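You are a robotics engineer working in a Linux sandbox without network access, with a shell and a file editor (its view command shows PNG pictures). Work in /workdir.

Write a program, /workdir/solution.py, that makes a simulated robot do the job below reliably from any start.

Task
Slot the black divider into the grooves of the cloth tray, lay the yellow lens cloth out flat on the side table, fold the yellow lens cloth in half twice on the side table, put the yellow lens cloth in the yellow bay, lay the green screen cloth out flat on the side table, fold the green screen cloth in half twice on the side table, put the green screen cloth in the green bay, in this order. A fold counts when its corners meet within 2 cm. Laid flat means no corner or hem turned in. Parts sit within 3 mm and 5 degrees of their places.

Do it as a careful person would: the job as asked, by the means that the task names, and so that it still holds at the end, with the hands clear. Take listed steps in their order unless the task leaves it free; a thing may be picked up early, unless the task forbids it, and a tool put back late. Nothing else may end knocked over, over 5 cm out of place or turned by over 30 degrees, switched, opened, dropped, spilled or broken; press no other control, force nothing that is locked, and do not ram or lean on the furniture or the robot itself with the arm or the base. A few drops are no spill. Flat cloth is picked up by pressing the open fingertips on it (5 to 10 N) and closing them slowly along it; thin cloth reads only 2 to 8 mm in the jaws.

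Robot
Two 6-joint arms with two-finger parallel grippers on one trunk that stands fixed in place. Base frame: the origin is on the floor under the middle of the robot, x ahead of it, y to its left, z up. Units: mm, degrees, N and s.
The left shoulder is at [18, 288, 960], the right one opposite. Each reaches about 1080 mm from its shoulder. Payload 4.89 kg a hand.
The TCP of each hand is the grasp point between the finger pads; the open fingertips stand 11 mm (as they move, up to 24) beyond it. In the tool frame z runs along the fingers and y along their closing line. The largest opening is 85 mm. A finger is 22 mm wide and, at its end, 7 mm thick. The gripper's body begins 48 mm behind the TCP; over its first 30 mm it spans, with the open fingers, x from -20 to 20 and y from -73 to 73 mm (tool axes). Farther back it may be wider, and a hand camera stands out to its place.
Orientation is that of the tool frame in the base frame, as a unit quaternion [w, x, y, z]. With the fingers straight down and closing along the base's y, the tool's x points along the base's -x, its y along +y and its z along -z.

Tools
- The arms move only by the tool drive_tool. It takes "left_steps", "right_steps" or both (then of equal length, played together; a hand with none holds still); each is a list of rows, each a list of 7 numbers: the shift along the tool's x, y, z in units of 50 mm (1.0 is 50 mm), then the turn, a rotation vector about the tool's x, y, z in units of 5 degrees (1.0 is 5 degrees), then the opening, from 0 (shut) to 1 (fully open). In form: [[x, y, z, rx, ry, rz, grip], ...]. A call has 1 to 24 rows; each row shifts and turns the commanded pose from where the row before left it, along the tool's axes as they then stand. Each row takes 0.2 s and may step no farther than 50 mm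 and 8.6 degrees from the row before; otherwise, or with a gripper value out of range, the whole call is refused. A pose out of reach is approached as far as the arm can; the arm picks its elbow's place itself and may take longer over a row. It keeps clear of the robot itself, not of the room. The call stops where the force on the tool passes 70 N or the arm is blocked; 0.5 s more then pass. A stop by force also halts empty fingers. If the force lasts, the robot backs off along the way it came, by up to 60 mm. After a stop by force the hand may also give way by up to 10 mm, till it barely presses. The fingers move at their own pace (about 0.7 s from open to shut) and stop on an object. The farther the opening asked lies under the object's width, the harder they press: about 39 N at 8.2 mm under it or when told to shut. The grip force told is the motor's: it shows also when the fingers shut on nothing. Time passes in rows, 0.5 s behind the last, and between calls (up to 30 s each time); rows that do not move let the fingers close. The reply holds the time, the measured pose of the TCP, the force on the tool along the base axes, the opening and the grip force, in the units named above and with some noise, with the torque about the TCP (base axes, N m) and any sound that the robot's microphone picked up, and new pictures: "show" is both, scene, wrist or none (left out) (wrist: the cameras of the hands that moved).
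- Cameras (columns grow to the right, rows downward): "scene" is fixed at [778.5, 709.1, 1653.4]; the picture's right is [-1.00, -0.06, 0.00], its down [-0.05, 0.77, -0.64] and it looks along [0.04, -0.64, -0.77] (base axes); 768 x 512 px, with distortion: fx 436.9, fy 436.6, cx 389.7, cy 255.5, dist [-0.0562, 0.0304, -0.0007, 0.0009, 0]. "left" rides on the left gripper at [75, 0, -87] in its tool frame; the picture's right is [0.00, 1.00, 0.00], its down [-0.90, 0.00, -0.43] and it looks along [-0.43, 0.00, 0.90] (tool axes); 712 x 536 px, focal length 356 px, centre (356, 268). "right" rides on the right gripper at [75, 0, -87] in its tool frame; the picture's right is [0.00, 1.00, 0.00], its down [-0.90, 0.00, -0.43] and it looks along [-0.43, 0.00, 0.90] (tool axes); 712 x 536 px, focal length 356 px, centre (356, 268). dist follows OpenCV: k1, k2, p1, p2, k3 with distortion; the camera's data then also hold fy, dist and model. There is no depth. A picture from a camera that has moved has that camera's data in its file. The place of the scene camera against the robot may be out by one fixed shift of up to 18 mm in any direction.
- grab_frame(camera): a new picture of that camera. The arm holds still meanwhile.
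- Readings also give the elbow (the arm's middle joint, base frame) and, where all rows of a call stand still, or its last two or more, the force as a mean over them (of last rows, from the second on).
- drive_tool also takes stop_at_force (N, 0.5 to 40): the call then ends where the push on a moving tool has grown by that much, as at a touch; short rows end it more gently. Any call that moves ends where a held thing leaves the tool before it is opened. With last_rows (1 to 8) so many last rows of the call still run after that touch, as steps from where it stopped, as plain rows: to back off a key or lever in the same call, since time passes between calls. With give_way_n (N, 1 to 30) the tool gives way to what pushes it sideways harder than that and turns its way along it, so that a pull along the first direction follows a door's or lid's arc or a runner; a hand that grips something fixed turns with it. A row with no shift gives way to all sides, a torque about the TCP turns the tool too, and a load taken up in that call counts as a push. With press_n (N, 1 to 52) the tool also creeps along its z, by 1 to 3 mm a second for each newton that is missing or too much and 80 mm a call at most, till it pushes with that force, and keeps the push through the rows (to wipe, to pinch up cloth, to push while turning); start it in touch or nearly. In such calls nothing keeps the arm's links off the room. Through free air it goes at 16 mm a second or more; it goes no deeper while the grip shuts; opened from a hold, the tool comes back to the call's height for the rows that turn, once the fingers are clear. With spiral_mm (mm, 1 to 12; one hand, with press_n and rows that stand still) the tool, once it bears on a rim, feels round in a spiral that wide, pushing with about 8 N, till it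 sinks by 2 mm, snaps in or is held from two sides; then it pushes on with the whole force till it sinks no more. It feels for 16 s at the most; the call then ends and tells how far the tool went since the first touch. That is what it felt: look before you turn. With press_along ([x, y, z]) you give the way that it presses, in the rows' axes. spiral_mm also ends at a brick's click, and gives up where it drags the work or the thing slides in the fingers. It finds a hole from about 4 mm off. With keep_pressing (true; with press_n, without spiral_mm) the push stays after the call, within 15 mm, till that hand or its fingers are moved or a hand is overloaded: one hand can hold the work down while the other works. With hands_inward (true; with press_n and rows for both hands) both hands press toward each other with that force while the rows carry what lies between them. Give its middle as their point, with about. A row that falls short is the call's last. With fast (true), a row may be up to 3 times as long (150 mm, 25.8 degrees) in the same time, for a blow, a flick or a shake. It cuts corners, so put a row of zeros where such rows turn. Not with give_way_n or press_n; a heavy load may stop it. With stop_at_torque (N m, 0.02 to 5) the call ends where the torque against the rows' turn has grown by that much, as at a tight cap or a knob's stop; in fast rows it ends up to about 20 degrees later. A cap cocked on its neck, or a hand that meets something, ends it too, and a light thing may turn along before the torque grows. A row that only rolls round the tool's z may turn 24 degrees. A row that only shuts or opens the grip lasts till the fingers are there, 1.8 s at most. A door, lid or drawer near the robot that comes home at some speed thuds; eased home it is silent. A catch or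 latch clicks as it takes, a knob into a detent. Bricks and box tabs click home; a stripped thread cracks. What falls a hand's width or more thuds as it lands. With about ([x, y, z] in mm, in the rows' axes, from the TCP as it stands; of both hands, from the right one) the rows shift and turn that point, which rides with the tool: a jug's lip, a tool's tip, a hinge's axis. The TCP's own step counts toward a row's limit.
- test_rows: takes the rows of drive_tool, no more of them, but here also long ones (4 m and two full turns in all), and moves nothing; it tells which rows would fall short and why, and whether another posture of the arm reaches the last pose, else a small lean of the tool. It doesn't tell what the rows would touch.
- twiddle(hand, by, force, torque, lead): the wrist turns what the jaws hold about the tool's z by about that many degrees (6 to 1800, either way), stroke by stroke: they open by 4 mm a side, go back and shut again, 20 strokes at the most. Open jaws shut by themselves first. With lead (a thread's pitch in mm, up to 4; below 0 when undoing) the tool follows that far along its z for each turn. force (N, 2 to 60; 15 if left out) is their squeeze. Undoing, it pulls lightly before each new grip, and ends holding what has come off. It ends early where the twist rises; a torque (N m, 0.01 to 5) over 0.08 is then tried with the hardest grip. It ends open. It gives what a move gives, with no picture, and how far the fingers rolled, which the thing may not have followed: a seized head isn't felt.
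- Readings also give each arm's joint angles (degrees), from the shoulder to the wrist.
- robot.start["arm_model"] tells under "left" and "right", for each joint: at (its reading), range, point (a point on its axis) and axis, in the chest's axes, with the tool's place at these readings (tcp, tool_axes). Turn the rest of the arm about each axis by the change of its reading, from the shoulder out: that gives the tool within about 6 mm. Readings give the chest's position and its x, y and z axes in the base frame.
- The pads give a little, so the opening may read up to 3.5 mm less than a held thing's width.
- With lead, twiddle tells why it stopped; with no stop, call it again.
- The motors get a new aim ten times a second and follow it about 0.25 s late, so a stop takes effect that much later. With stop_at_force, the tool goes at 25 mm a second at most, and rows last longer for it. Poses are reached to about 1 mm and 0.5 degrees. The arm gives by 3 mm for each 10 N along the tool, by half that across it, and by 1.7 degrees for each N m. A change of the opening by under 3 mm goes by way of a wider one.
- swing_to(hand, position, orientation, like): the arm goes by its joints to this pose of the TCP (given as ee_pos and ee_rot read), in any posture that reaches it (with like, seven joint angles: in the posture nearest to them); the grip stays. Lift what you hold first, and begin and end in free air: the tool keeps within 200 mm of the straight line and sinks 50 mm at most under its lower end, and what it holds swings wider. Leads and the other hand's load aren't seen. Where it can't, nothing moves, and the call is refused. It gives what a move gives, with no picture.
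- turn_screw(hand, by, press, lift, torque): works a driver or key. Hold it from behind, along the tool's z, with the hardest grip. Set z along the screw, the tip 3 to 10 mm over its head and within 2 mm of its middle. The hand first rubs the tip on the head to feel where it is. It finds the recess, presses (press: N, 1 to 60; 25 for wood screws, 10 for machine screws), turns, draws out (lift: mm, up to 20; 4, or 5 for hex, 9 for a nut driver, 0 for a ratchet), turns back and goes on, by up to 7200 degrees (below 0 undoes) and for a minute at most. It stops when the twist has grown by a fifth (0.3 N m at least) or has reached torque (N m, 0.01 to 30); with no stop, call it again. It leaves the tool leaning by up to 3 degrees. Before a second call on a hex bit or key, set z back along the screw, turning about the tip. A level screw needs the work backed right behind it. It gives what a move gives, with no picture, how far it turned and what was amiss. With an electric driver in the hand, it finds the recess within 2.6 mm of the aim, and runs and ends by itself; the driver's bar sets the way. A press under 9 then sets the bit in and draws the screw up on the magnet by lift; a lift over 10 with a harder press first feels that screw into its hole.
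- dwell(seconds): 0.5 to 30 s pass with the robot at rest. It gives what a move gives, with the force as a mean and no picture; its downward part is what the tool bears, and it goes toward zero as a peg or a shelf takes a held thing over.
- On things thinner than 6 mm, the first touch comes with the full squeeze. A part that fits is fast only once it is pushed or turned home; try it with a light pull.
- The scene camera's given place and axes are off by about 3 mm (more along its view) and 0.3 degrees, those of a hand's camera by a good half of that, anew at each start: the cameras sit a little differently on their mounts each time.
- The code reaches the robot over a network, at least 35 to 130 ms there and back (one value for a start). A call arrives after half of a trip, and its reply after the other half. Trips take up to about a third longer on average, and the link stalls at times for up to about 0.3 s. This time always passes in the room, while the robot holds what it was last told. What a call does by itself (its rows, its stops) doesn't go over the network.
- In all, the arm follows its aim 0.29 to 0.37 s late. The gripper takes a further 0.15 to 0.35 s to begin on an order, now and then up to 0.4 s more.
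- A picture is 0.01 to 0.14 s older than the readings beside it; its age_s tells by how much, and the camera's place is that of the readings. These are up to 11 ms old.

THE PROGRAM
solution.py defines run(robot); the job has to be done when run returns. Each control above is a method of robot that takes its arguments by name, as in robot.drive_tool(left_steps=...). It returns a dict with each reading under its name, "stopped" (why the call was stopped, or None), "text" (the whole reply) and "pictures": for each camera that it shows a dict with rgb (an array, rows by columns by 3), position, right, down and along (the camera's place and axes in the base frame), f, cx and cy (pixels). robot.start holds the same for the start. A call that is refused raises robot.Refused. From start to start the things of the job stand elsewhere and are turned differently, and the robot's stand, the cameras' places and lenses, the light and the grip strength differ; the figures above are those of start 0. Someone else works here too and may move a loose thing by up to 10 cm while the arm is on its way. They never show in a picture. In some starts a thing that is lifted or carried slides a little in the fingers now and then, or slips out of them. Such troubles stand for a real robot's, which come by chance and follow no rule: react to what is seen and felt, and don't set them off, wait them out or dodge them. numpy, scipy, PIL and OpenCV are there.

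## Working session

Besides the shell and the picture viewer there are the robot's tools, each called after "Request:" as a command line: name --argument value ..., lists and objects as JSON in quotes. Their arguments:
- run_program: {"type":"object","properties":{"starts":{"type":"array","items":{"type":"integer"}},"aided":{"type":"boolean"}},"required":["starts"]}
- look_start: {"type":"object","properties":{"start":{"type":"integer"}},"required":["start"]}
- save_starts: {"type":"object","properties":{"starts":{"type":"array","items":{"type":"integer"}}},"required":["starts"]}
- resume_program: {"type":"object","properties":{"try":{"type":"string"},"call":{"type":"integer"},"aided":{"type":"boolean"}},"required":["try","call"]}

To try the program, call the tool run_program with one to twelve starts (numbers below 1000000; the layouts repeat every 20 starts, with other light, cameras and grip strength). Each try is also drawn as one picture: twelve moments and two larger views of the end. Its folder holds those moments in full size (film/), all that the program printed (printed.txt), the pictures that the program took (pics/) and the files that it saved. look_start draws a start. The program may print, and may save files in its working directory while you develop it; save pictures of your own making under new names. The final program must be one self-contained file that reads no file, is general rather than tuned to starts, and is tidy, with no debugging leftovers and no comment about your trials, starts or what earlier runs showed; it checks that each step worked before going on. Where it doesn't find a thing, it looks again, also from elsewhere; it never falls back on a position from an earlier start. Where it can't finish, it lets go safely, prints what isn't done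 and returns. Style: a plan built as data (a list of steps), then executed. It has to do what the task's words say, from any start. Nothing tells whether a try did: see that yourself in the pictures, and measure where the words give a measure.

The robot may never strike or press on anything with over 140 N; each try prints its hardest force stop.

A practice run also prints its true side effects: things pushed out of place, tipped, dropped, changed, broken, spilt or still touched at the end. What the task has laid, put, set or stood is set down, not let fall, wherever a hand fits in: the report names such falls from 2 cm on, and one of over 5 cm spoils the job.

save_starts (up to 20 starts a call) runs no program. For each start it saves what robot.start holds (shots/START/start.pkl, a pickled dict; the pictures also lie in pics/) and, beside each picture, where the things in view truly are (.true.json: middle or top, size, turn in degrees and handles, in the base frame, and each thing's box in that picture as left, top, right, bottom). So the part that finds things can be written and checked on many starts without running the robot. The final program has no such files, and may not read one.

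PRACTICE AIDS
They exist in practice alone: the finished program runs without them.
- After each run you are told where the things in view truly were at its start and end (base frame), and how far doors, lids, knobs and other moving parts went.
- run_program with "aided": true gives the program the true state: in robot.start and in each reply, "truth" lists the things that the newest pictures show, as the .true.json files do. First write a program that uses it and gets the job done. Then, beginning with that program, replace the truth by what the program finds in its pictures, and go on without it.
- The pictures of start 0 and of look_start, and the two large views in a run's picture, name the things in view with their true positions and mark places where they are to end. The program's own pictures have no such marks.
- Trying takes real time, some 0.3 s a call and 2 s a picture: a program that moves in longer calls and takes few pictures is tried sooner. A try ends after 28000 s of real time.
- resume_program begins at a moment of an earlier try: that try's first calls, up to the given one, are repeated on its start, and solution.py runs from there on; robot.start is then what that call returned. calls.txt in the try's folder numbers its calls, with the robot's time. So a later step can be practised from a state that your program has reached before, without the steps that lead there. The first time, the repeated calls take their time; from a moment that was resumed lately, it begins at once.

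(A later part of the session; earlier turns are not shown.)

```bash
cd /workdir; cat dev/cloth.py
```

```text
# ---------------------------------------------------------------- seeing cloth

CLOTH = 243.0
Grip = namedtuple("Grip", "edge out yaw")  # a point of the outline, the way out of the cloth there, and the hand's yaw


class Corner:
    """A point of a cloth's outline, with how little it looks like one of the four sewn corners."""

    def __init__(self, view, index):
        border = view.border
        self.sides = [np.roll(border, -index, 0), np.roll(border[::-1], index + 1, 0)]
        lines = [fit_line(side[6:32]) for side in self.sides]
        self.hems = [way for _, way in lines]
        self.out = -unit(self.hems[0] + self.hems[1])
        near = np.vstack([side[:12] for side in self.sides])
        self.at = near[np.argmax(near @ self.out)]
        apex = crossing(*lines)
        blunt = min(norm(near - apex).min(), 30.0)
        if blunt < 5:
            self.at = (apex + self.at) / 2
        angle = np.degrees(np.arccos(np.clip(self.hems[0] @ self.hems[1], -1, 1)))
        straight = min(map(self.straight_run, self.sides))
        self.flaw = (max(abs(angle - 90) - 6, 0) / 8 + max(blunt - 3, 0) / 2 + max(50 - straight, 0) / 20
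                     + max(view.creased(patch(self.at - 26 * self.out, self.out, 40, 60), 95) - 1.2, 0))

    def grip(self, near):
        return Grip(self.at, self.out, jaw_yaw(self.out, near))

    @staticmethod
    def straight_run(side):
        for length in range(20, 60, 5):
            run = side[4:length]
            if np.abs((run - run[0]) @ across(unit(run[-1] - run[0]))).max() > 1.5 + 0.018 * length:
                break
        return length - 5


class ClothView:
    """One cloth as it lies on the table, seen from above."""

    def __init__(self, views, region):
        self.region, self.border = region, outline(region)
        self.side = np.sqrt(cv2.contourArea(self.border.astype(np.float32)))
        self.middle = self.border.mean(0)
        self.core = grown(region, -4)
        shades = [np.log(cv2.GaussianBlur(v.rgb.astype(np.float32).sum(2), (0, 0), 1.3) + 20) for v in views]
        seen = [grown(v.seen, -4) for v in views]
        self.creases = 100 * sum(np.hypot(*np.gradient(s)) * ok for s, ok in zip(shades, seen)) / np.maximum(sum(seen), 1)
        self.corners = [Corner(self, index) for index in self.sharp_points()]
        self.quad = quad = fit_quad(self.border)
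        self.lengths = norm(np.roll(quad, -1, 0) - quad)
        self.tips = np.array([self.border[np.argmin(norm(self.border - corner))] for corner in quad])
        self.missing = norm(self.tips - quad)
        self.outs = [unit(unit(quad[k] - quad[k - 1]) + unit(quad[k] - quad[k - 3])) for k in range(4)]
        self.stray = max(abs(cv2.pointPolygonTest(quad.astype(np.float32), tuple(p), True)) for p in self.border[::3])
        self.views = views  #D

    def creased(self, points, percentile):
        creases = self.creases[cell(points)][self.core[cell(points)]]
        return float(np.percentile(creases, percentile)) if len(creases) > 20 else 10.0

    def sharp_points(self):
        a, b = np.roll(self.border, 18, 0) - self.border, np.roll(self.border, -18, 0) - self.border
        angles = np.degrees(np.arctan2(b[:, 0] * a[:, 1] - b[:, 1] * a[:, 0], (a * b).sum(1))) % 360
        found = []
        for index in np.argsort(angles):
            if angles[index] < 145 and all(abs(wrap(index - other, len(angles))) > 22 for other in found):
                found.append(index)
        return found

    def is_sheet(self):
        """Spread out, though perhaps not to its very corners."""
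        return self.side > CLOTH - 16 and self.lengths.min() > CLOTH - 32 and self.missing.max() < 45

    def is_flat(self):
        return self.side > CLOTH - 10 and self.lengths.min() > CLOTH - 14 and self.missing.max() < 7.5 and self.stray < 7.5

    def is_smooth(self, margin):
        """No hem or sharp wrinkle shows farther than the margin from the outline."""
        return (self.creases[grown(self.region, -margin)] > 4).sum() < 20

    def is_folded(self, times):
        """Layers that do not meet make the outline wider than half the cloth, or show a hem well inside it."""
        excess = self.lengths - [CLOTH / 2, CLOTH / times] * 2
        least, most = (((-9, -14) * 2, (5.5, 13) * 2), (-9, (6, 12, 12, 6.5)))[times - 1]
        return bool(np.all((least < excess) & (excess < most))) and self.stray < 12 and self.is_smooth(20 if times == 1 else 28)


# ---------------------------------------------------------------- handling cloth

OPENING, BITE, TILT = 46.0, 9.0, 3.0  # a pinch: the jaws' opening, how far one finger starts off the hem, and their tilt
DEPTH = OPENING - BITE
TWO_LAYERS = 5.3  # a pinch of two layers keeps the jaws at least this far apart
OVERHANG, SCOOP = 30.0, 58.0  # a packet is clamped where it juts over the table's edge, with the tool leaning so far


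class Cloth:
    """The work on one cloth. Each check leaves the view that the next piece of work starts from."""

    def __init__(self, table, colour):
        self.table, self.arms, self.colour = table, table.arms, colour
        self.at = table.at
        self.dice = np.random.default_rng(0)
        self.dice = np.random.default_rng(abs(START))  #D
        self.other = next(name for name in COLOURS if name != colour)
        self.foreign = np.zeros(SHAPE, bool)
        self.view = self.bare = None
        self.best, self.mends, self.clearings, self.searches, self.bunched = 0.0, 0, 0, 0, []
        self.folds = self.rounds = 0

    def see(self, pictures, height=1.0, colour=None):
        table = self.table
        views = [TopView(picture, table.z + height) for picture in pictures]
        mask = agreed(views, [v.colour(colour or self.colour) for v in views])
        self.foreign = grown(grown(agreed(views, [v.colour(self.other) for v in views]), -2), 6)
        found = regions(mask & ~table.tray.holds(GRID, 3), 2500)
        return ClothView(views, found[0]) if found else None

    def look_at(self, place):
        table = self.table
        poses = {h: self.at(h, (min(place[0], table.edge + 142), place[1] + SIDE[h] * 110), 310, 0) for h in HANDS}
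        pictures = self.arms.pictures(poses, gaps=dict.fromkeys(HANDS, FULL_GAP))
        table.note([TopView(picture, table.z) for picture in pictures])
        return self.see(pictures)

    def look(self):
        """The cloth in both hands' cameras; it is searched for if it is not at the work spot."""
        table = self.table
        self.view = self.look_at((table.edge + 142, table.spot))
        if self.view is None:
            self.view = next(filter(None, map(self.see, table.overviews())), None)
        if self.view and abs(self.view.middle[1] - table.spot) > 150:
            self.view = self.look_at((self.view.middle[0], np.clip(self.view.middle[1], table.spot - 150, table.spot + 150)))
        dview(self, self.view, "look")  #D
        return self.view

    def peek(self, hand, place):
        view = self.see(self.arms.pictures({hand: self.at(hand, place, 230, 0)}, gaps={hand: FULL_GAP}))
        if view is None:
            raise Setback(f"the {self.colour} cloth is not in view")
        dview(self, view, "peek")  #D
        return view

    def is_free(self, edge, out):
        """Whether the fingers find only this cloth and the bare table around this point of the outline."""
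        finger, jaws = patch(edge + 15 * out, out, 16, 26), patch(edge - 11 * out, out, 68, 28)
        return finger[:, 0].max() > self.table.edge + 8 and not (
            (self.table.taken | self.foreign)[cell(jaws)].any() or self.table.tray.holds(jaws, 14).any())

    # -- single moves

    def pinch_poses(self, hand, grip, opening=OPENING, tilt=TILT):
        middle = grip.edge + grip.out * (BITE - opening / 2)
        return [self.at(hand, middle, height, grip.yaw, level_jaws=True, lean=-tilt * grip.out) for height in (70, 4)]

    def can_pinch(self, grips):
        return all(self.is_free(grip.edge, grip.out) and None not in self.pinch_poses(h, grip) for h, grip in grips.items())

    def work_jaws(self, outs, first, last, press):
        """Change the opening while pressing on the table, so that the inner finger stays where it is."""
        rows, count = {}, 11
        for hand, out in outs.items():
            shift = self.arms.measured(hand)[1].T @ np.append(out, 0) * (last - first) / 2 / count / 50
            gaps = np.linspace(first, last, count + 1)[1:] / FULL_GAP
            rows[hand] = [[*map(float, shift), 0, 0, 0, float(gap)] for gap in gaps] + [[0.0] * 6 + [last / FULL_GAP]]
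        self.arms.fingers(dict.fromkeys(outs, [first] * 3), press_n=press)
        self.arms.drive(rows, press_n=press)

    def pinch(self, grips, opening=OPENING, tilt=TILT):
        """One finger pins the cloth; the other starts just off its edge and slides up to the first. Tells whether that caught it."""
        arms, self.view = self.arms, None
        poses = {h: self.pinch_poses(h, grip, opening, tilt) for h, grip in grips.items()}
        idle = {h: self.table.aside(h) for h in HANDS if h not in grips and not arms.holds(h)}
        arms.move({**{h: poses[h][0] for h in grips}, **idle}, {h: poses[h][1] for h in grips}, gaps=dict.fromkeys(grips, opening))
        self.work_jaws({h: grip.out for h, grip in grips.items()}, opening, 0.0, 7)
        g0 = {h: arms.gap(h) for h in grips}  #D
        arms.move({h: arms.shifted(h, 20 * UP) for h in grips}, step=8)
        say("PINCH", caller(), [(h[0], g0[h], arms.gap(h)) for h in grips])  #D
        return all(map(arms.holds, grips))

    def grasp(self, grips, *how):
        if not self.pinch(grips, *how):
            raise Setback("the pinch missed the cloth")

    def iron(self, grips, stroke=66.0, top=0.0):
        """A pinch played backward: one finger pins the cloth, the other strokes it out to the hem."""
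        arms, self.view = self.arms, None
        poses = {h: [self.at(h, grip.edge, top + height, grip.yaw, level_jaws=True, lean=2 * grip.out) for height in (45, 5)]
                 for h, grip in grips.items()}
        arms.move(*({h: poses[h][k] for h in grips} for k in (0, 1)), gaps=dict.fromkeys(grips, 0.0))
        self.set_down({h: grip.out for h, grip in grips.items()}, stroke)

    def set_down(self, outs, stroke, sweep=0.0):
        """Open the jaws on the table; the inner finger pins the cloth, so that nothing is dragged along."""
        arms = self.arms
        self.work_jaws(outs, 0.0, stroke, 6)
        if caller().startswith("fold") or sys._getframe(1).f_code.co_name.startswith("fold"): dshots(arms, "open", list(outs))  #D
        path = ((0, 9), (sweep, 9), (sweep, 60)) if sweep else ((0, 60),)
        arms.move(*({h: arms.shifted(h, [*(aside * out), rise]) for h, out in outs.items()} for aside, rise in path), step=20)

    def handle(self, view):
        """The point of a heap that is nearest to its middle and has nothing else beneath it."""
        table, points = self.table, GRID[view.core]
        crowded = grown(table.taken | ~grown(view.region, 2) & self.foreign, 45)[view.core]
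        costs = norm(points - points.mean(0)) + 500 * crowded + 5000 * table.tray.holds(points, 45)
        return points[np.argmin(costs)] if costs.min() < 5000 else None

    def carry_heap(self, middle, goal):
        """Take a cloth by its middle and let it down at another place."""
        arms, table, self.view = self.arms, self.table, None
        hand = "left" if middle[1] > table.spot + 50 else "right"
        yaw = table.tray_yaw() if table.tray.holds(middle) else 0.0
        arms.move({hand: self.at(hand, middle, 150, yaw), OTHER[hand]: table.aside(OTHER[hand])},
                  {hand: self.at(hand, middle, 62, yaw)}, gaps={hand: 60.0})
        arms.touch(hand, self.at(hand, middle, -10, yaw), force=5)
        arms.fingers({hand: np.linspace(60, 0, 12)}, press_n=7)
        arms.move({hand: self.at(hand, middle, 290, yaw)}, {hand: self.at(hand, goal, 290, 0)}, step=30, holding=[hand], rest=2)
        arms.move({hand: self.at(hand, goal, 60, 0)}, step=25, holding=[hand])
        arms.touch(hand, self.at(hand, goal, 15, 0))
        table.let_go({hand: np.zeros(2)})

    def fetch(self, view):
        """Bring the cloth to the work spot, from the table or out of the tray."""
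        place = view and self.handle(view)
        self.carry_heap(self.find_in_tray() if place is None else place, (self.table.edge + 130, self.table.spot))

    # -- from a heap to a sheet

    def pick_up(self, view, folds):
        """Take the heap by the point that looks most like a free corner; the ends of a whole diagonal are sure to be corners.

        After it has hung bunched, the choice is left more to chance, and a small pinch takes only the upper layers.
        """
        def doubt(corner):
            return (min(corner.flaw, 9) + self.dice.uniform(0, 2 + 3 * len(self.bunched))
                    + max(corner.at[0] - self.table.edge - 300, 0) / 8 - 8 * (norm(view.border - corner.at).max() > 1.2 * CLOTH)
                    + 10 * any(norm(corner.at - held) < 70 for held in self.bunched[-1:]) + folds * norm(corner.at - view.quad[0]))
        tilt = vary("Q", -1.5, -4.0) if folds == 2 else vary("H", 0.0, -1.5) if folds else vary("P", 3.0, 0.0) if self.rounds else TILT
        self.rounds += 1
        for corner in sorted(view.corners, key=doubt):
            for hand in HANDS if corner.at[1] > self.table.spot else HANDS[::-1]:
                grip = corner.grip(0)
                if self.can_pinch({hand: grip}):
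                    self.grasp({hand: grip}, 40.0, tilt)
                    return hand
        self.fetch(view)
        raise Setback("no edge of the cloth was free")

    def trail(self, hand):
        """Hang the cloth from one hand, then draw it out along the table."""
        arms, table, side = self.arms, self.table, SIDE[hand]
        x, start, tip = table.edge + 140, table.spot - side * 160, arms.tip(hand)
        arms.move({hand: self.at(hand, (min(tip[0], x + 50), tip[1]), 220, arms.yaw(hand))},
                  {hand: self.at(hand, (x, start), 335, 0)}, step=38, holding=[hand], rest=2)
        arms.move({hand: self.at(hand, (x, start + side * 285), 60, 0)},
                  {hand: self.at(hand, (x, start + side * 335), 35, 0, lean=(0, -side * 15))}, step=28, holding=[hand])

    def both(self, ahead, height, width, yaws):
        """The hands side by side over the work spot, so far beyond the table's front edge."""
        table = self.table
        middle = table.spot - table.away * max(width / 2 - 120, 0)
        return {h: self.at(h, (table.edge + ahead, middle + SIDE[h] * width / 2), height, yaws[h]) for h in HANDS}

    def level_yaws(self):
        """The hands' yaws once the line between them is turned parallel to the table's edge."""
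        turn = wrap(90 - heading(self.arms.tip("left") - self.arms.tip("right")))
        return {h: wrap(self.arms.yaw(h) + turn) for h in HANDS}

    def stretch(self, yaws, least):
        """Lift the cloth and part the hands till it is taut; gives the width at which it hangs easy."""
< truncated lines 274-327 >
...                   return
                opening = OPENING
            elif self.pinch({hand: tip.grip(0)}):
                yaws = {h: SIDE[h] * 80 for h in HANDS} if diagonal else self.level_yaws()
                width = self.stretch(yaws, 215 if diagonal else 140)
                self.drape(width, yaws, 220 if diagonal else 238, 4)
                table.let_go({holder: np.zeros(2)})
                holder, worst = hand, 9.0 if width > CLOTH else 4.0
        raise Setback("no two neighbouring corners were found")

    def hem_ends(self, view):
        """Grips on two corners with one straight hem between them, if the view shows any; the near hem is best."""
        pairs, shortest = [], 160 if view.side > 180 else CLOTH - 20
        if view.is_sheet() and view.missing[[0, 3]].max() < 22:
            pairs.append((-1.0, [(view.tips[k], view.outs[k]) for k in (0, 3)]))
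        for a, b in itertools.combinations(view.corners, 2):
            length, way = norm(b.at - a.at), unit(b.at - a.at)
            aligned = min(max(hem @ way for hem in a.hems), max(-hem @ way for hem in b.hems))
            if shortest < length < CLOTH + 14 and aligned > 0.9 and max(a.flaw, b.flaw) < (4 if view.side < 222 else 9):
                cost = a.flaw + b.flaw + abs(length - CLOTH) / 8 + 3 * abs(way[0]) + (a.at[0] + b.at[0]) / 70
                pairs.append((cost, [(c.at, c.out) for c in (a, b)]))
        for _, ends in sorted(pairs, key=lambda pair: pair[0]):
            ends = dict(zip(HANDS, sorted(ends, key=lambda end: -end[0][1])))
            yaws = self.hem_yaws({h: edge for h, (edge, _) in ends.items()})
            grips = {h: Grip(edge, out, jaw_yaw(out, yaws[h])) for h, (edge, out) in ends.items()}
            if abs(yaws["left"] + 90) < 65 and max(abs(grip.yaw) for grip in grips.values()) < 152 and self.can_pinch(grips):
                return grips
        return None

    def corner_grips(self, view, corners, inside=(0, 0, 0, 0)):
        """Grips at corners of a sheet: the left hand for the left ones, the camera outward."""
        hands, yaws = ("right", "right", "left", "left"), (135, 45, -45, -135)
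        return {hands[k]: Grip(view.quad[k] - inside[k] * view.outs[k], view.outs[k], jaw_yaw(view.outs[k], yaws[k])) for k in corners}

    def make_room(self):
        """Move the other cloth back toward the tray if it reaches into the work spot."""
        table = self.table
        self.clearings += 1
        view = self.see(next(table.overviews()), colour=self.other)
        place = view and self.handle(view)
        if place is not None and (table.away * (view.border[:, 1] - table.spot)).max() > -150:
            say("NOTE room")  #D
            self.carry_heap(place, table.tray.middle + (0, table.away * 160))

    def lay_out(self):
        """One round toward a flat cloth: fetch it, open it up, lay it anew by a hem, or stroke out its corners."""
        table, view = self.table, self.view or self.look()
        best, mends, folds, self.best, self.mends, self.folds = self.best, self.mends, self.folds, 0.0, 0, 0
        self.searches = 0 if view else self.searches + 1
        if self.searches > 7:
            raise Hopeless(f"the {self.colour} cloth is lost")
        if view is None:
            self.fetch(None)
            return
        curled = [k for k in range(4) if view.missing[k] > 6]
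        if view.is_sheet() and view.side > CLOTH - 13 and curled and mends % 3 < 2:
            say("NOTE iron", curled)  #D
            self.best, self.mends = best, mends + 1
            self.iron(self.corner_grips(view, curled, np.minimum(2 * view.missing + 24, 60)))
            return
        near = self.corner_grips(view, (0, 3), view.missing)
        if folds == 1 and self.can_pinch(near):
            say("NOTE undo")  #D
            self.grasp(near, 40.0, vary("U", 0.0, -1.5, 1.2))
            self.lay_down()
            return
        hopeful = 0.75 * CLOTH < view.side > best + 5 or view.is_sheet() and mends < 15
        grips = self.hem_ends(view) if hopeful else None
        if grips:
            say("NOTE relay")  #D
            self.best, self.mends = max(best, view.side), mends + 3 - mends % 3
            self.grasp(grips)
            self.lay_down(norm(self.arms.tip("left") - self.arms.tip("right")) + 2)
        else:
            intruding = self.foreign & ~table.tray.holds(GRID, 30) & (abs(GRID[..., 1] - table.spot) < 140)
            if intruding.sum() > 1000 and self.clearings < 3:
                self.make_room()
                view = self.look() or view
            self.open_up(view, folds)

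    def lies_flat(self):
        """Flat, clear of other things and square enough to the table to be folded there."""
        view = self.look()
        return bool(view and view.is_flat() and view.quad[:, 0].min() > self.table.edge + 3
                    and abs(unit(view.quad[1] - view.quad[0])[1]) < 0.26 and self.can_pinch(self.corner_grips(view, (1, 2)))
                    and self.is_free(view.quad[[2, 3]].mean(0), np.array([0.0, 1.0])))

    # -- folding

    def arch(self, starts, ends, peak, last, angles):
        """Carry the held edge along part of a half ellipse; starts and ends give each hand's place and yaw."""
        stages = []
        for angle in np.radians(angles):
            share, height = (1 - np.cos(angle)) / 2, last + (peak - last) * np.sin(angle)
            stages.append({h: self.at(h, p + share * (ends[h][0] - p), height, yaw + share * wrap(ends[h][1] - yaw))
                           for h, (p, yaw) in starts.items()})
        return stages

    def slid(self, picture, tip, out):
        """How far a corner of the lower layer has moved from where its tip was."""
        points = GRID[grown(TopView(picture, self.table.z + 1).colour(self.colour), -1) & (norm(GRID - tip) < 50)]
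        if len(points) < 200:
            return np.zeros(2)
        shift = points[points @ out > (points @ out).max() - 2].mean(0) + 2.5 * out - tip
        say("  slid", np.round(shift, 1))  #D
        return shift if 4 < norm(shift) < 45 else np.zeros(2)

    def fold_toward(self):
        """Both hands bring the far corners onto the near ones."""
        arms, view = self.arms, self.view
        opening, sweep = vary("F", (46.0, 0), (46.0, 45), (36.0, 0), (36.0, 35))  #D
        near = self.corner_grips(view, (3, 0), [opening - BITE] * 4)
        self.grasp(self.corner_grips(view, (2, 1)), opening)
        self.folds, self.rounds = 1, 0
        starts = {h: (arms.tip(h)[:2], arms.yaw(h)) for h in HANDS}
        ends = {h: (grip.edge - (3, 0), grip.yaw) for h, grip in near.items()}
        *stages, last = self.arch(starts, ends, 80, 7, np.arange(24, 145, 20))
        pictures = arms.pictures(last, *stages, step=18, holding=HANDS)
        shifts = [self.slid(picture, view.tips[k], view.outs[k]) for picture, k in zip(pictures, (3, 0))]
        ends = {h: (ends[h][0] + (shift[0], np.mean(shifts, 0)[1]), ends[h][1]) for h, shift in zip(HANDS, shifts)}
        arms.move(*self.arch(starts, ends, 80, 9, (162, 180)), step=12, holding=HANDS)
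        self.set_down({h: grip.out for h, grip in near.items()}, opening + 6, sweep)

    def left_end(self):
        quad = self.view.quad
        out = unit(quad[2] + quad[3] - quad[0] - quad[1])
        return Grip(quad[[2, 3]].mean(0), out, jaw_yaw(out, 0))

    def fold_across(self):
        """One hand takes both layers at the middle of the left end and lays them on the right end."""
        arms, hand, grip, goal = self.arms, "right", self.left_end(), self.view.quad[[0, 1]].mean(0)
        opening, tilt, sweep = 46.0, vary("G", 4.5, 6.0, 7.5), vary("S", 0, 45)  #D
        self.grasp({hand: grip}, opening, tilt)
        if arms.gap(hand) < TWO_LAYERS:
            arms.move({hand: arms.shifted(hand, -9 * UP)})
            self.set_down({hand: grip.out}, opening)
            raise Setback("the pinch caught only one layer")
        start, end = (arms.tip(hand)[:2], grip.yaw), (goal + (opening - BITE - 6) * grip.out, grip.yaw)
        self.folds = 2
        arms.move(*self.arch({hand: start}, {hand: end}, 72, 14, np.arange(20, 181, 20)), step=18, holding=[hand])
        self.set_down({hand: -grip.out}, opening + 6, sweep)

    def inspect(self, times):
        """A close look at the folded cloth."""
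        table = self.table
        place = np.array([table.edge + 100, table.spot - 60 * (times - 1)])
        for higher in (0, 60):
            self.view = self.see([table.close_look("right", place, 160 + higher, 0)], 3.5 * times)
            if self.view is None or norm(self.view.middle + (15, 0) - place) < 45:
                break
            place = self.view.middle + (15, 0)
        dview(self, self.view, "half" if times == 1 else "quarter")  #D
        return self.view

    def is_folded(self, times):
        return bool(self.inspect(times)) and self.view.is_folded(times) and (times == 2 or self.can_pinch({"right": self.left_end()}))

    # -- stowing

    def push_to_edge(self, view):
        """Slide the packet a little over the table's front edge; gives its four corners' place, but for the droop, and its diagonal."""
        arms, table, hand = self.arms, self.table, "right"
        for _ in range(4):
            far, way = view.quad[[1, 2]].mean(0), unit(view.quad[1] + view.quad[2] - view.quad[0] - view.quad[3])
            corners = view.quad[1] - (CLOTH / 2 - 2) * way
            push = corners[0] - table.edge + OVERHANG
            say("  push %.1f" % push)  #D
            if push < 6:
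                return corners, unit(way + across(way))
            arms.move(*({hand: self.at(hand, far + (24, 0), height, 0)} for height in (60, 2)), gaps={hand: 56.0})
            arms.fingers({hand: [56.0] * 2}, press_n=3)
            arms.move({hand: arms.shifted(hand, (far[0] + 10 - push - arms.tip(hand)[0], 0, 0))}, step=8, press_n=3)
            arms.move({hand: arms.shifted(hand, (6, 0, 40))}, step=20)
            view = self.peek(hand, (table.edge + 45, far[1]))
        raise Setback("the packet does not slide to the table's edge")

    def take_packet(self, corners, inward):
        """The lower finger rises along the table's side and gathers the drooping layers; the packet is lifted by its four corners."""
        arms, table, hand, yaw = self.arms, self.table, "right", jaw_yaw(inward, 135)
        lower = corners + inward * (table.edge - 12.5 - corners[0]) / inward[0] + (0, 8)
        place = lower + 33 * inward

        def scoop(back, height):
            return {hand: self.at(hand, place - back * inward, height, yaw, lean=SCOOP * inward)}
        arms.move(scoop(90, 90), scoop(70, -7), gaps={hand: FULL_GAP})
        arms.move(scoop(0, -7), step=16)
        arms.move(scoop(0, 24), step=6)
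        dshots(arms, "scoop", [hand])  #D
        arms.fingers({hand: [55.0, 25.0, 0.0]})
        dshots(arms, "clamp", [hand])  #D
        g0 = arms.gap(hand)  #D
        above = place + (45, 0)
        arms.move(scoop(-10, 60), {hand: self.at(hand, above, 210, yaw)}, step=20, holding=[hand])
        say("PINCH stow", [("r", g0, arms.gap(hand))])  #D
        picture = arms.pictures({"left": self.at("left", above + (0, 320), 230, -90)}, gaps={"left": FULL_GAP}, holding=[hand])[0]
        dpic("hang", picture)  #D
        if TopView(picture, table.z).colour(self.colour)[cell(patch(above - (0, 15), toward(0), 220, 130))].sum() > 150:
            raise Setback("not all layers are in the jaws")

    def lay_in_bay(self):
        """Draw the hanging packet in over one corner of the bay and along its diagonal."""
        arms, hand, bay = self.arms, "right", self.table.bay(self.colour)
        ahead = bay.way * np.sign(bay.way[0])
        way, middle = -unit(ahead + across(ahead)), bay.middle + 6 * ahead
        trailing = 12 if self.colour == "yellow" else 0

        def over(along, height):
            return {hand: self.at(hand, middle + along * way, height, jaw_yaw(way, 135), lean=-trailing * way)}
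        arms.move(over(-148, 190), step=30, rest=1, holding=[hand])
        arms.move(over(-108, 100), over(-41, 66), over(33, FLOOR + 12), step=12, holding=[hand])
        arms.fingers({hand: 22.0})
        arms.move(over(44, FLOOR + 17), over(70, FLOOR + 17), over(70, 120), step=12)
        dbay(self, self.table.over_tray())  #D
        arms.move({hand: self.at(hand, bay.middle, 120, jaw_yaw(way, 135))})  #D
        self.iron({hand: Grip(bay.middle + 32 * way, way, jaw_yaw(way, 135))}, 52.0, FLOOR + 7)

    def stow(self):
        table, view, self.view = self.table, self.view, None
        empty = TopView(table.sight_tray(), table.z + FLOOR)
        self.bare = self.bare or np.median(empty.grain()[table.bay(self.colour).holds(GRID, -20)])
        self.take_packet(*self.push_to_edge(view))
        self.lay_in_bay()

    def in_tray(self, picture):
        """Where the cloth shows inside the tray; on a floor of its own colour it shows by its weave."""
        table = self.table
        view, bay = TopView(picture, table.z + FLOOR + 6), table.bay(self.colour)
        grain, bare = view.grain(), self.bare or 255
        weave = np.percentile(grain[bay.holds(GRID, -20)], 60)
        floor = bay.holds(GRID, 10) & (grain <= max(0.45 * bare + 0.55 * weave, 1.35 * bare))
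        found = regions(grown(view.colour(self.colour) & view.seen & table.tray.holds(GRID) & ~floor, 2), 2500)
        found = found and regions(grown(found[0], -16), 200)
        return grown(found[0], 10) if found else None

    def find_in_tray(self):
        """A place to take the cloth by, well clear of the tray's walls."""
        table = self.table
        region = self.in_tray(table.over_tray())
        if region is None:
            raise Setback(f"the {self.colour} cloth is not in view")
        middle = GRID[region].mean(0)
        bay = min(map(table.bay, COLOURS), key=lambda bay: norm(bay.middle - middle))
        return bay.middle + unit(middle - bay.middle) * min(norm(middle - bay.middle), 25)

    def is_stowed(self):
        """It lies in its bay, still a small smooth square, and nothing of it leans on a wall or on the divider."""
        table, bay = self.table, self.table.bay(self.colour)
        picture = table.over_tray()
        dbay(self, picture)  #D
        floor, region = TopView(picture, table.z + FLOOR), self.in_tray(picture)
        if region is None or (floor.colour(self.colour) & floor.seen & bay.holds(GRID, 40) & ~bay.holds(GRID, 10)).sum() > 400:
            say("BAY none or over the rim")  #D
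            return False
        box = Box.around(GRID[region])
        say("BAY %.0f %.0f fill %.2f" % (box.length, box.width, region.sum() / box.length / box.width))  #D
        square = CLOTH / 2 - 8 < box.width and box.length < CLOTH / 2 + 35 and region.sum() > 0.73 * box.length * box.width
        return square and bay.holds(box.middle) and ClothView([TopView(picture, table.z + FLOOR + 6)], region).is_smooth(28)
```

```bash
cd /workdir; sed -n 268,332p dev/cloth.py; cat dev/main.py dev/dbg.py dev/x26.py dev/x30.py
```

```text
        """The hands' yaws once the line between them is turned parallel to the table's edge."""
        turn = wrap(90 - heading(self.arms.tip("left") - self.arms.tip("right")))
        return {h: wrap(self.arms.yaw(h) + turn) for h in HANDS}

    def stretch(self, yaws, least):
        """Lift the cloth and part the hands till it is taut; gives the width at which it hangs easy."""
        arms = self.arms
        width = np.clip(norm(arms.tip("left") - arms.tip("right")) - 20, least, 250)
        arms.move(self.both(80, CLOTH + 4, width, yaws), step=35, holding=HANDS)
        arms.move(self.both(80, CLOTH + 4, 1.35 * CLOTH, yaws), step=2.5, stop_at_force=1.5, holding=HANDS)
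        say("  taut at %.0f" % norm(arms.tip("left") - arms.tip("right")))  #D
        return norm(arms.tip("left") - arms.tip("right")) - 10

    def drape(self, width, yaws, end, low, turn=0):
        """Draw the cloth that hangs between the hands over the table's front edge onto the table."""
        path = [(-18, CLOTH + 4, 0), (-18, 120, 0), (end - 70, 35, 0.45), (end, low, 1)]
        self.arms.move(*(self.both(ahead, height, width, {h: yaws[h] + SIDE[h] * turn * share for h in HANDS})
                         for ahead, height, share in path), step=26, holding=HANDS)

    @staticmethod
    def hem_yaws(places):
        """The yaws at which the jaws close across the line between two places, cameras outward."""
        turn = wrap(heading(places["left"] - places["right"]) - 90)
        return {h: turn - SIDE[h] * 90 for h in HANDS}

    def lay_down(self, width=None):
        """Lay the cloth down from two neighbouring corners."""
        yaws = {h: np.copysign(90, yaw) for h, yaw in self.level_yaws().items()}
        if width is None:
            width = self.stretch(yaws, 160)
        else:
            self.arms.move(self.both(80, CLOTH + 4, width, yaws), step=35, holding=HANDS)
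        self.drape(width, yaws, CLOTH - 8, 4, 45)
        self.table.let_go({h: 50 * toward(SIDE[h] * 45) for h in HANDS})

    def open_up(self, view, folds):
        """Hand the cloth on from tip to tip till the hands have two neighbouring corners, and lay it down from them."""
        arms, table = self.arms, self.table
        holder, worst, opening = self.pick_up(view, folds), 0.0, 38.0
        self.trail(holder)
        for _ in range(6):
            hand, held = OTHER[holder], arms.tip(holder)[:2]
            corners = self.peek(hand, (table.edge + 125, table.spot + SIDE[hand] * 60)).corners
            reach = {c: norm(c.at - held) / CLOTH for c in corners
                     if SIDE[hand] * (c.at - held)[1] > 60 and self.can_pinch({hand: c.grip(0)})}
            tip = max(reach, key=reach.get, default=None)
            if tip is None or reach[tip] < 0.62:
                self.bunched.append(held)
                raise Setback("the cloth hangs bunched")
            say("  trail length %.0f flaw %.1f worst %.1f" % (reach[tip] * CLOTH, tip.flaw, worst))  #D
            diagonal = reach[tip] > 1.1
            neighbours = [c for c in reach if 0.6 + 0.02 * min(c.flaw, 4) < reach[c] < 1.03 and c.flaw < max(worst, 2.5 * diagonal)]
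            if neighbours:
                corner = min(neighbours, key=lambda c: c.flaw + c.at[0] / 15)
                yaw = np.clip(self.hem_yaws({hand: corner.at, holder: held})[hand], -90, 90)
                say("NOTE N%.1f" % corner.flaw)  #D
                if self.pinch({hand: corner.grip(yaw)}, opening):
                    self.lay_down()
                    self.bunched = []
                    return
                opening = OPENING
            elif self.pinch({hand: tip.grip(0)}):
                yaws = {h: SIDE[h] * 80 for h in HANDS} if diagonal else self.level_yaws()
                width = self.stretch(yaws, 215 if diagonal else 140)
                self.drape(width, yaws, 220 if diagonal else 238, 4)


# ---------------------------------------------------------------- the plan

TIME_LIMIT = 4000.0
Step = namedtuple("Step", "what act done tries needs_last", defaults=(False,))


def plan(table):
    """The steps of the job, and those that tidy up whether or not the job got done."""
    divider = Divider(table)
    stand = Stand(table, divider)
    job = [Step("find the table and the tray", table.survey, lambda: table.felt, 3),
           Step("slot the divider into the tray", divider.slot, divider.seated, 8),
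           Step("slide the divider's stand out of the way", stand.park, stand.is_parked, 4)]
    for colour in ("yellow", "green"):
        cloth = Cloth(table, colour)
        job += [Step(f"lay the {colour} cloth out flat", cloth.lay_out, cloth.lies_flat, 90),
                Step(f"fold the {colour} cloth in half", cloth.fold_toward, partial(cloth.is_folded, 1), 14, True),
                Step(f"fold the {colour} cloth in half again", cloth.fold_across, partial(cloth.is_folded, 2), 20, True),
                Step(f"put the {colour} cloth in the {colour} bay", cloth.stow, cloth.is_stowed, 8, True)]
    tidying = [Step("slide the divider's stand back", stand.put_back, stand.is_back, 4),
               Step("take the hands clear", table.withdraw, table.hands_clear, 2)]
    return job, tidying


def carry_out(steps, table, deadline):
    """Do and check each step; after a failure go back to the last step whose result still holds. Gives what is left."""
    def guarded(call):
        try:
            return call()
        except (Setback, table.arms.robot.Refused) as trouble:
            say("SETBACK", trouble)  #D
            if call != table.free_hands:
                guarded(table.free_hands)
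            return False

    index, tries = 0, Counter()
    while index < len(steps) and tries[index] < steps[index].tries and table.arms.now["clock"] < deadline:
        if dtime(deadline): break  #D
        say("STEP", steps[index].what, tries[index], "clk %.0f" % table.arms.now["clock"])  #D
        tries[index] += 1
        try:
            guarded(steps[index].act)
        except Hopeless as reason:
            print(f"Giving up: {reason}.")
            break
        if guarded(steps[index].done):
            index += 1
            continue
        while steps[index].needs_last and not guarded(steps[index - 1].done):
            index -= 1
    return steps[index:]


def run(robot):
    table = Table(Arms(robot))
    job, tidying = plan(table)
    job = dplan(job, table)  #D
    left = carry_out(job, table, TIME_LIMIT)
    if table.felt:
        left += [rest for step in tidying for rest in carry_out([step], table, np.inf)]
    say("END", len(left), "clk %.0f real %.0f" % (table.arms.now["clock"], time.time() - _T0))  #D
    print("Not done: " + "; ".join(step.what for step in left) if left else "All steps are done and checked.")


import os, time, sys, pickle, builtins, traceback
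START=int(os.getcwd().split('start')[-1].split('_')[0]) if 'start' in os.getcwd() else -1
_LOG=open('log.txt','a',buffering=1) if START>=0 else sys.stdout
def say(*a): builtins.print(*a,file=_LOG)
def caller():
    f=sys._getframe(2)
    return (f.f_back if f.f_code.co_name=='grasp' else f).f_code.co_name
_RNG=np.random.default_rng(abs(START)+7)
def vary(tag,*options):
    k=int(_RNG.integers(len(options))); say('VARY %s%d'%(tag,options.index(options[k]))); return options[k]
_T0=time.time(); _N=[0]; _K=[0]
def dcall(arms,r,rows):
    _N[0]+=1
    s='#%d t%.0f clk %.1f'%(_N[0],time.time()-_T0,r.get('clock',0))
    for h in rows:
        e=np.linalg.norm(np.array(r[h+'_ee_pos'])-arms.aim[h][0])
        s+=' %s[%d] %s e%.0f F%s g%.1f'%(h[0].upper(),len(rows[h]),np.round(r[h+'_ee_pos']).astype(int).tolist(),e,r[h+'_force'],r[h+'_finger_gap'])
    if r.get('stopped'): s+=' STOP '+str(r['stopped'])[:70]
    lines=[l for l in r['text'].split('\n') if not any(l.startswith(p) for p in('clock','left_','right_','chest','left joints','right joints','stopped in'))]
    if lines: s+=' || '+' '.join(lines)[:200]
    say(s)
def dpic(name,pic):
    _K[0]+=1; cv2.imwrite('d%02d_%s_%d.jpg'%(_K[0],name,START),pic['rgb'][::-1,::-1,::-1],[1,92])
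def dshots(arms,name,cams):
    if SHOTS:
        for c in cams: dpic(name+c[0],arms.robot.grab_frame(camera=c)['pictures'][c])
def dtruth(arms,key,grab=False):
    t=arms.now.get('truth')
    if t is not None and grab: t=arms.robot.grab_frame(camera='scene').get('truth')
    for o in t or []:
        if key in o['name']: say('   T',o['name'],o.get('centre'),o.get('yaw'),o.get('tilt'),o.get('foot_top_z'))
def dview(cloth,v,name):
    if v is None: say('  view none',name); return
    good=sorted(v.corners,key=lambda c:c.flaw)[:4]
    im=np.ascontiguousarray(v.views[0].rgb[:,:,::-1]).copy(); _K[0]+=1
    px=lambda p:(int(round(p[1]-ORIGIN[1])),int(round(p[0]-ORIGIN[0])))
    if name in('look','peek'):
        for p in v.border[::12]: cv2.circle(im,px(p),0,(0,0,255),-1)
        for c in v.corners:
            cv2.line(im,px(c.at+c.out*5),px(c.at+c.out*18),(255,0,0) if c.flaw<2.5 else (0,0,255),1)
        (x0,x1),(y0,y1)=(570,970),(-370,170)
    else:
        for p in v.quad: cv2.circle(im,px(p),1,(0,0,255),-1)
        (x0,x1),(y0,y1)=(580,800),(-220,110)
    im=im[int(x0-ORIGIN[0]):int(x1-ORIGIN[0]),int(y0-ORIGIN[1]):int(y1-ORIGIN[1])][::-1,::-1].copy()
    cr=np.percentile(v.creases[grown(v.region,-6)],[95,99.5]) if grown(v.region,-6).any() else (0,0)
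    text='s%.0f m%.0f y%.0f c%.1f '%(v.side,v.missing.max(),v.stray,cr[1])+' '.join('%.0f'%l for l in v.lengths)
    cv2.putText(im,text,(4,im.shape[0]-8),0,0.45,(0,0,0),3); cv2.putText(im,text,(4,im.shape[0]-8),0,0.45,(255,255,255),1)
    cv2.imwrite('d%02d_%s_%d.png'%(_K[0],name,START),im)
    say('  view d%02d'%_K[0],name,'side %.0f'%v.side,'sides',np.round(v.lengths).astype(int).tolist(),'miss',np.round(v.missing,1).tolist(),'stray %.1f crease %.1f %.1f'%(v.stray,*cr),'mid',np.round(v.middle).tolist(),'flaws',[round(c.flaw,1) for c in good])
    if name!='peek' and (name!='look' or v.side>225):
        pickle.dump(dict(colour=cloth.colour,z=cloth.table.z,pictures=_LAST[:]),open('v%02d_%s.pkl'%(_K[0],name),'wb'))
_LAST=[]
_pictures=Arms.pictures
def _dpictures(self,*a,**k):
    r=_pictures(self,*a,**k); _LAST[:]=r; return r
Arms.pictures=_dpictures
def dbay(cloth,picture):
    dpic('bay',picture)
    pickle.dump(dict(colour=cloth.colour,z=cloth.table.z,tray=tuple(cloth.table.tray),bare=cloth.bare,after=picture),open('v%02d_bay.pkl'%_K[0],'wb'))
def dfit(arms,pictures,rough):
    _K[0]+=1; t=[o for o in arms.now.get('truth') or [] if o['name']=='black divider']; say('   T',t and (t[0]['centre'],t[0]['yaw'],t[0]['tilt']))
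    pickle.dump((pictures,tuple(rough),t),open('fit%02d.pkl'%_K[0],'wb'))
def dtime(deadline): return deadline<np.inf and time.time()-_T0>LIMIT
SHOTS=True; LIMIT=3300
def dplan(job,table): return job
LIMIT=4300
class _More(list):
    """extra green rounds while there is real time left"""
    def __init__(s,job,table): super().__init__(job); s.table=table; s.rounds=0
_carry=carry_out
def carry_out(steps,table,deadline):
    left=_carry(steps,table,deadline)
    if deadline<np.inf: say('JOB',len(left),'clk %.0f real %.0f'%(table.arms.now['clock'],time.time()-_T0))
    while deadline<np.inf and not left and time.time()-_T0<3300:
        old=steps[-1].act.__self__; cloth=Cloth(table,'green'); cloth.bare=old.bare
        left=_carry([Step("lay the green cloth out flat",cloth.lay_out,cloth.lies_flat,70),Step("fold the green cloth in half",cloth.fold_toward,partial(cloth.is_folded,1),10,True),
               Step("fold the green cloth in half again",cloth.fold_across,partial(cloth.is_folded,2),10,True),Step("put the green cloth in the green bay",cloth.stow,cloth.is_stowed,6,True)],table,1e5)
    return left
LIMIT=3300
def dplan(job,table):
    cloth=job[3].act.__self__
    def iron_half():
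        v=cloth.view
        if v is not None and 150<v.side<185:
            say('NOTE iron half'); cloth.iron(cloth.corner_grips(v,(0,3),[52]*4),64.0,3)
    def iron_quarter():
        v=cloth.view
        if v is not None and 105<v.side<140:
            q=v.quad; out=unit(q[0]+q[1]-q[2]-q[3])
            say('NOTE iron quarter'); cloth.iron({'right':Grip(q[[0,1]].mean(0)-52*out,out,jaw_yaw(out,0))},64.0,7)
    def cycle():
        while time.time()-_T0<LIMIT:
            if carry_out([Step("lay the yellow cloth out flat",cloth.lay_out,cloth.lies_flat,70)],table,1e5): return
            def folds():
                say("STEP fold the yellow cloth in half 0 clk %.0f"%table.arms.now['clock'])
                cloth.fold_toward(); ok=cloth.is_folded(1); say('RES half',ok)
                if not ok or _RNG.random()<0.3:
                    iron_half(); ok=cloth.is_folded(1); say('RES half ironed',ok)
                if ok and _RNG.random()<0.6:
                    for k in range(3):
                        say("STEP fold the yellow cloth in half again %d clk %.0f"%(k,table.arms.now['clock']))
                        try: cloth.fold_across()
                        except Setback as e:
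                            say('SETBACK',e); table.free_hands(); ok=cloth.is_folded(1); say('RES half after thin',ok)
                            if ok: continue
                            break
                        ok=cloth.is_folded(2); say('RES quarter',ok)
                        if not ok or _RNG.random()<0.3:
                            iron_quarter(); say('RES quarter ironed',cloth.is_folded(2))
                        break
                cloth.view=None
            carry_out([Step('folds',folds,lambda:True,1)],table,1e9)
    return job[:3]+[Step('cycle',cycle,lambda:True,1)]
```

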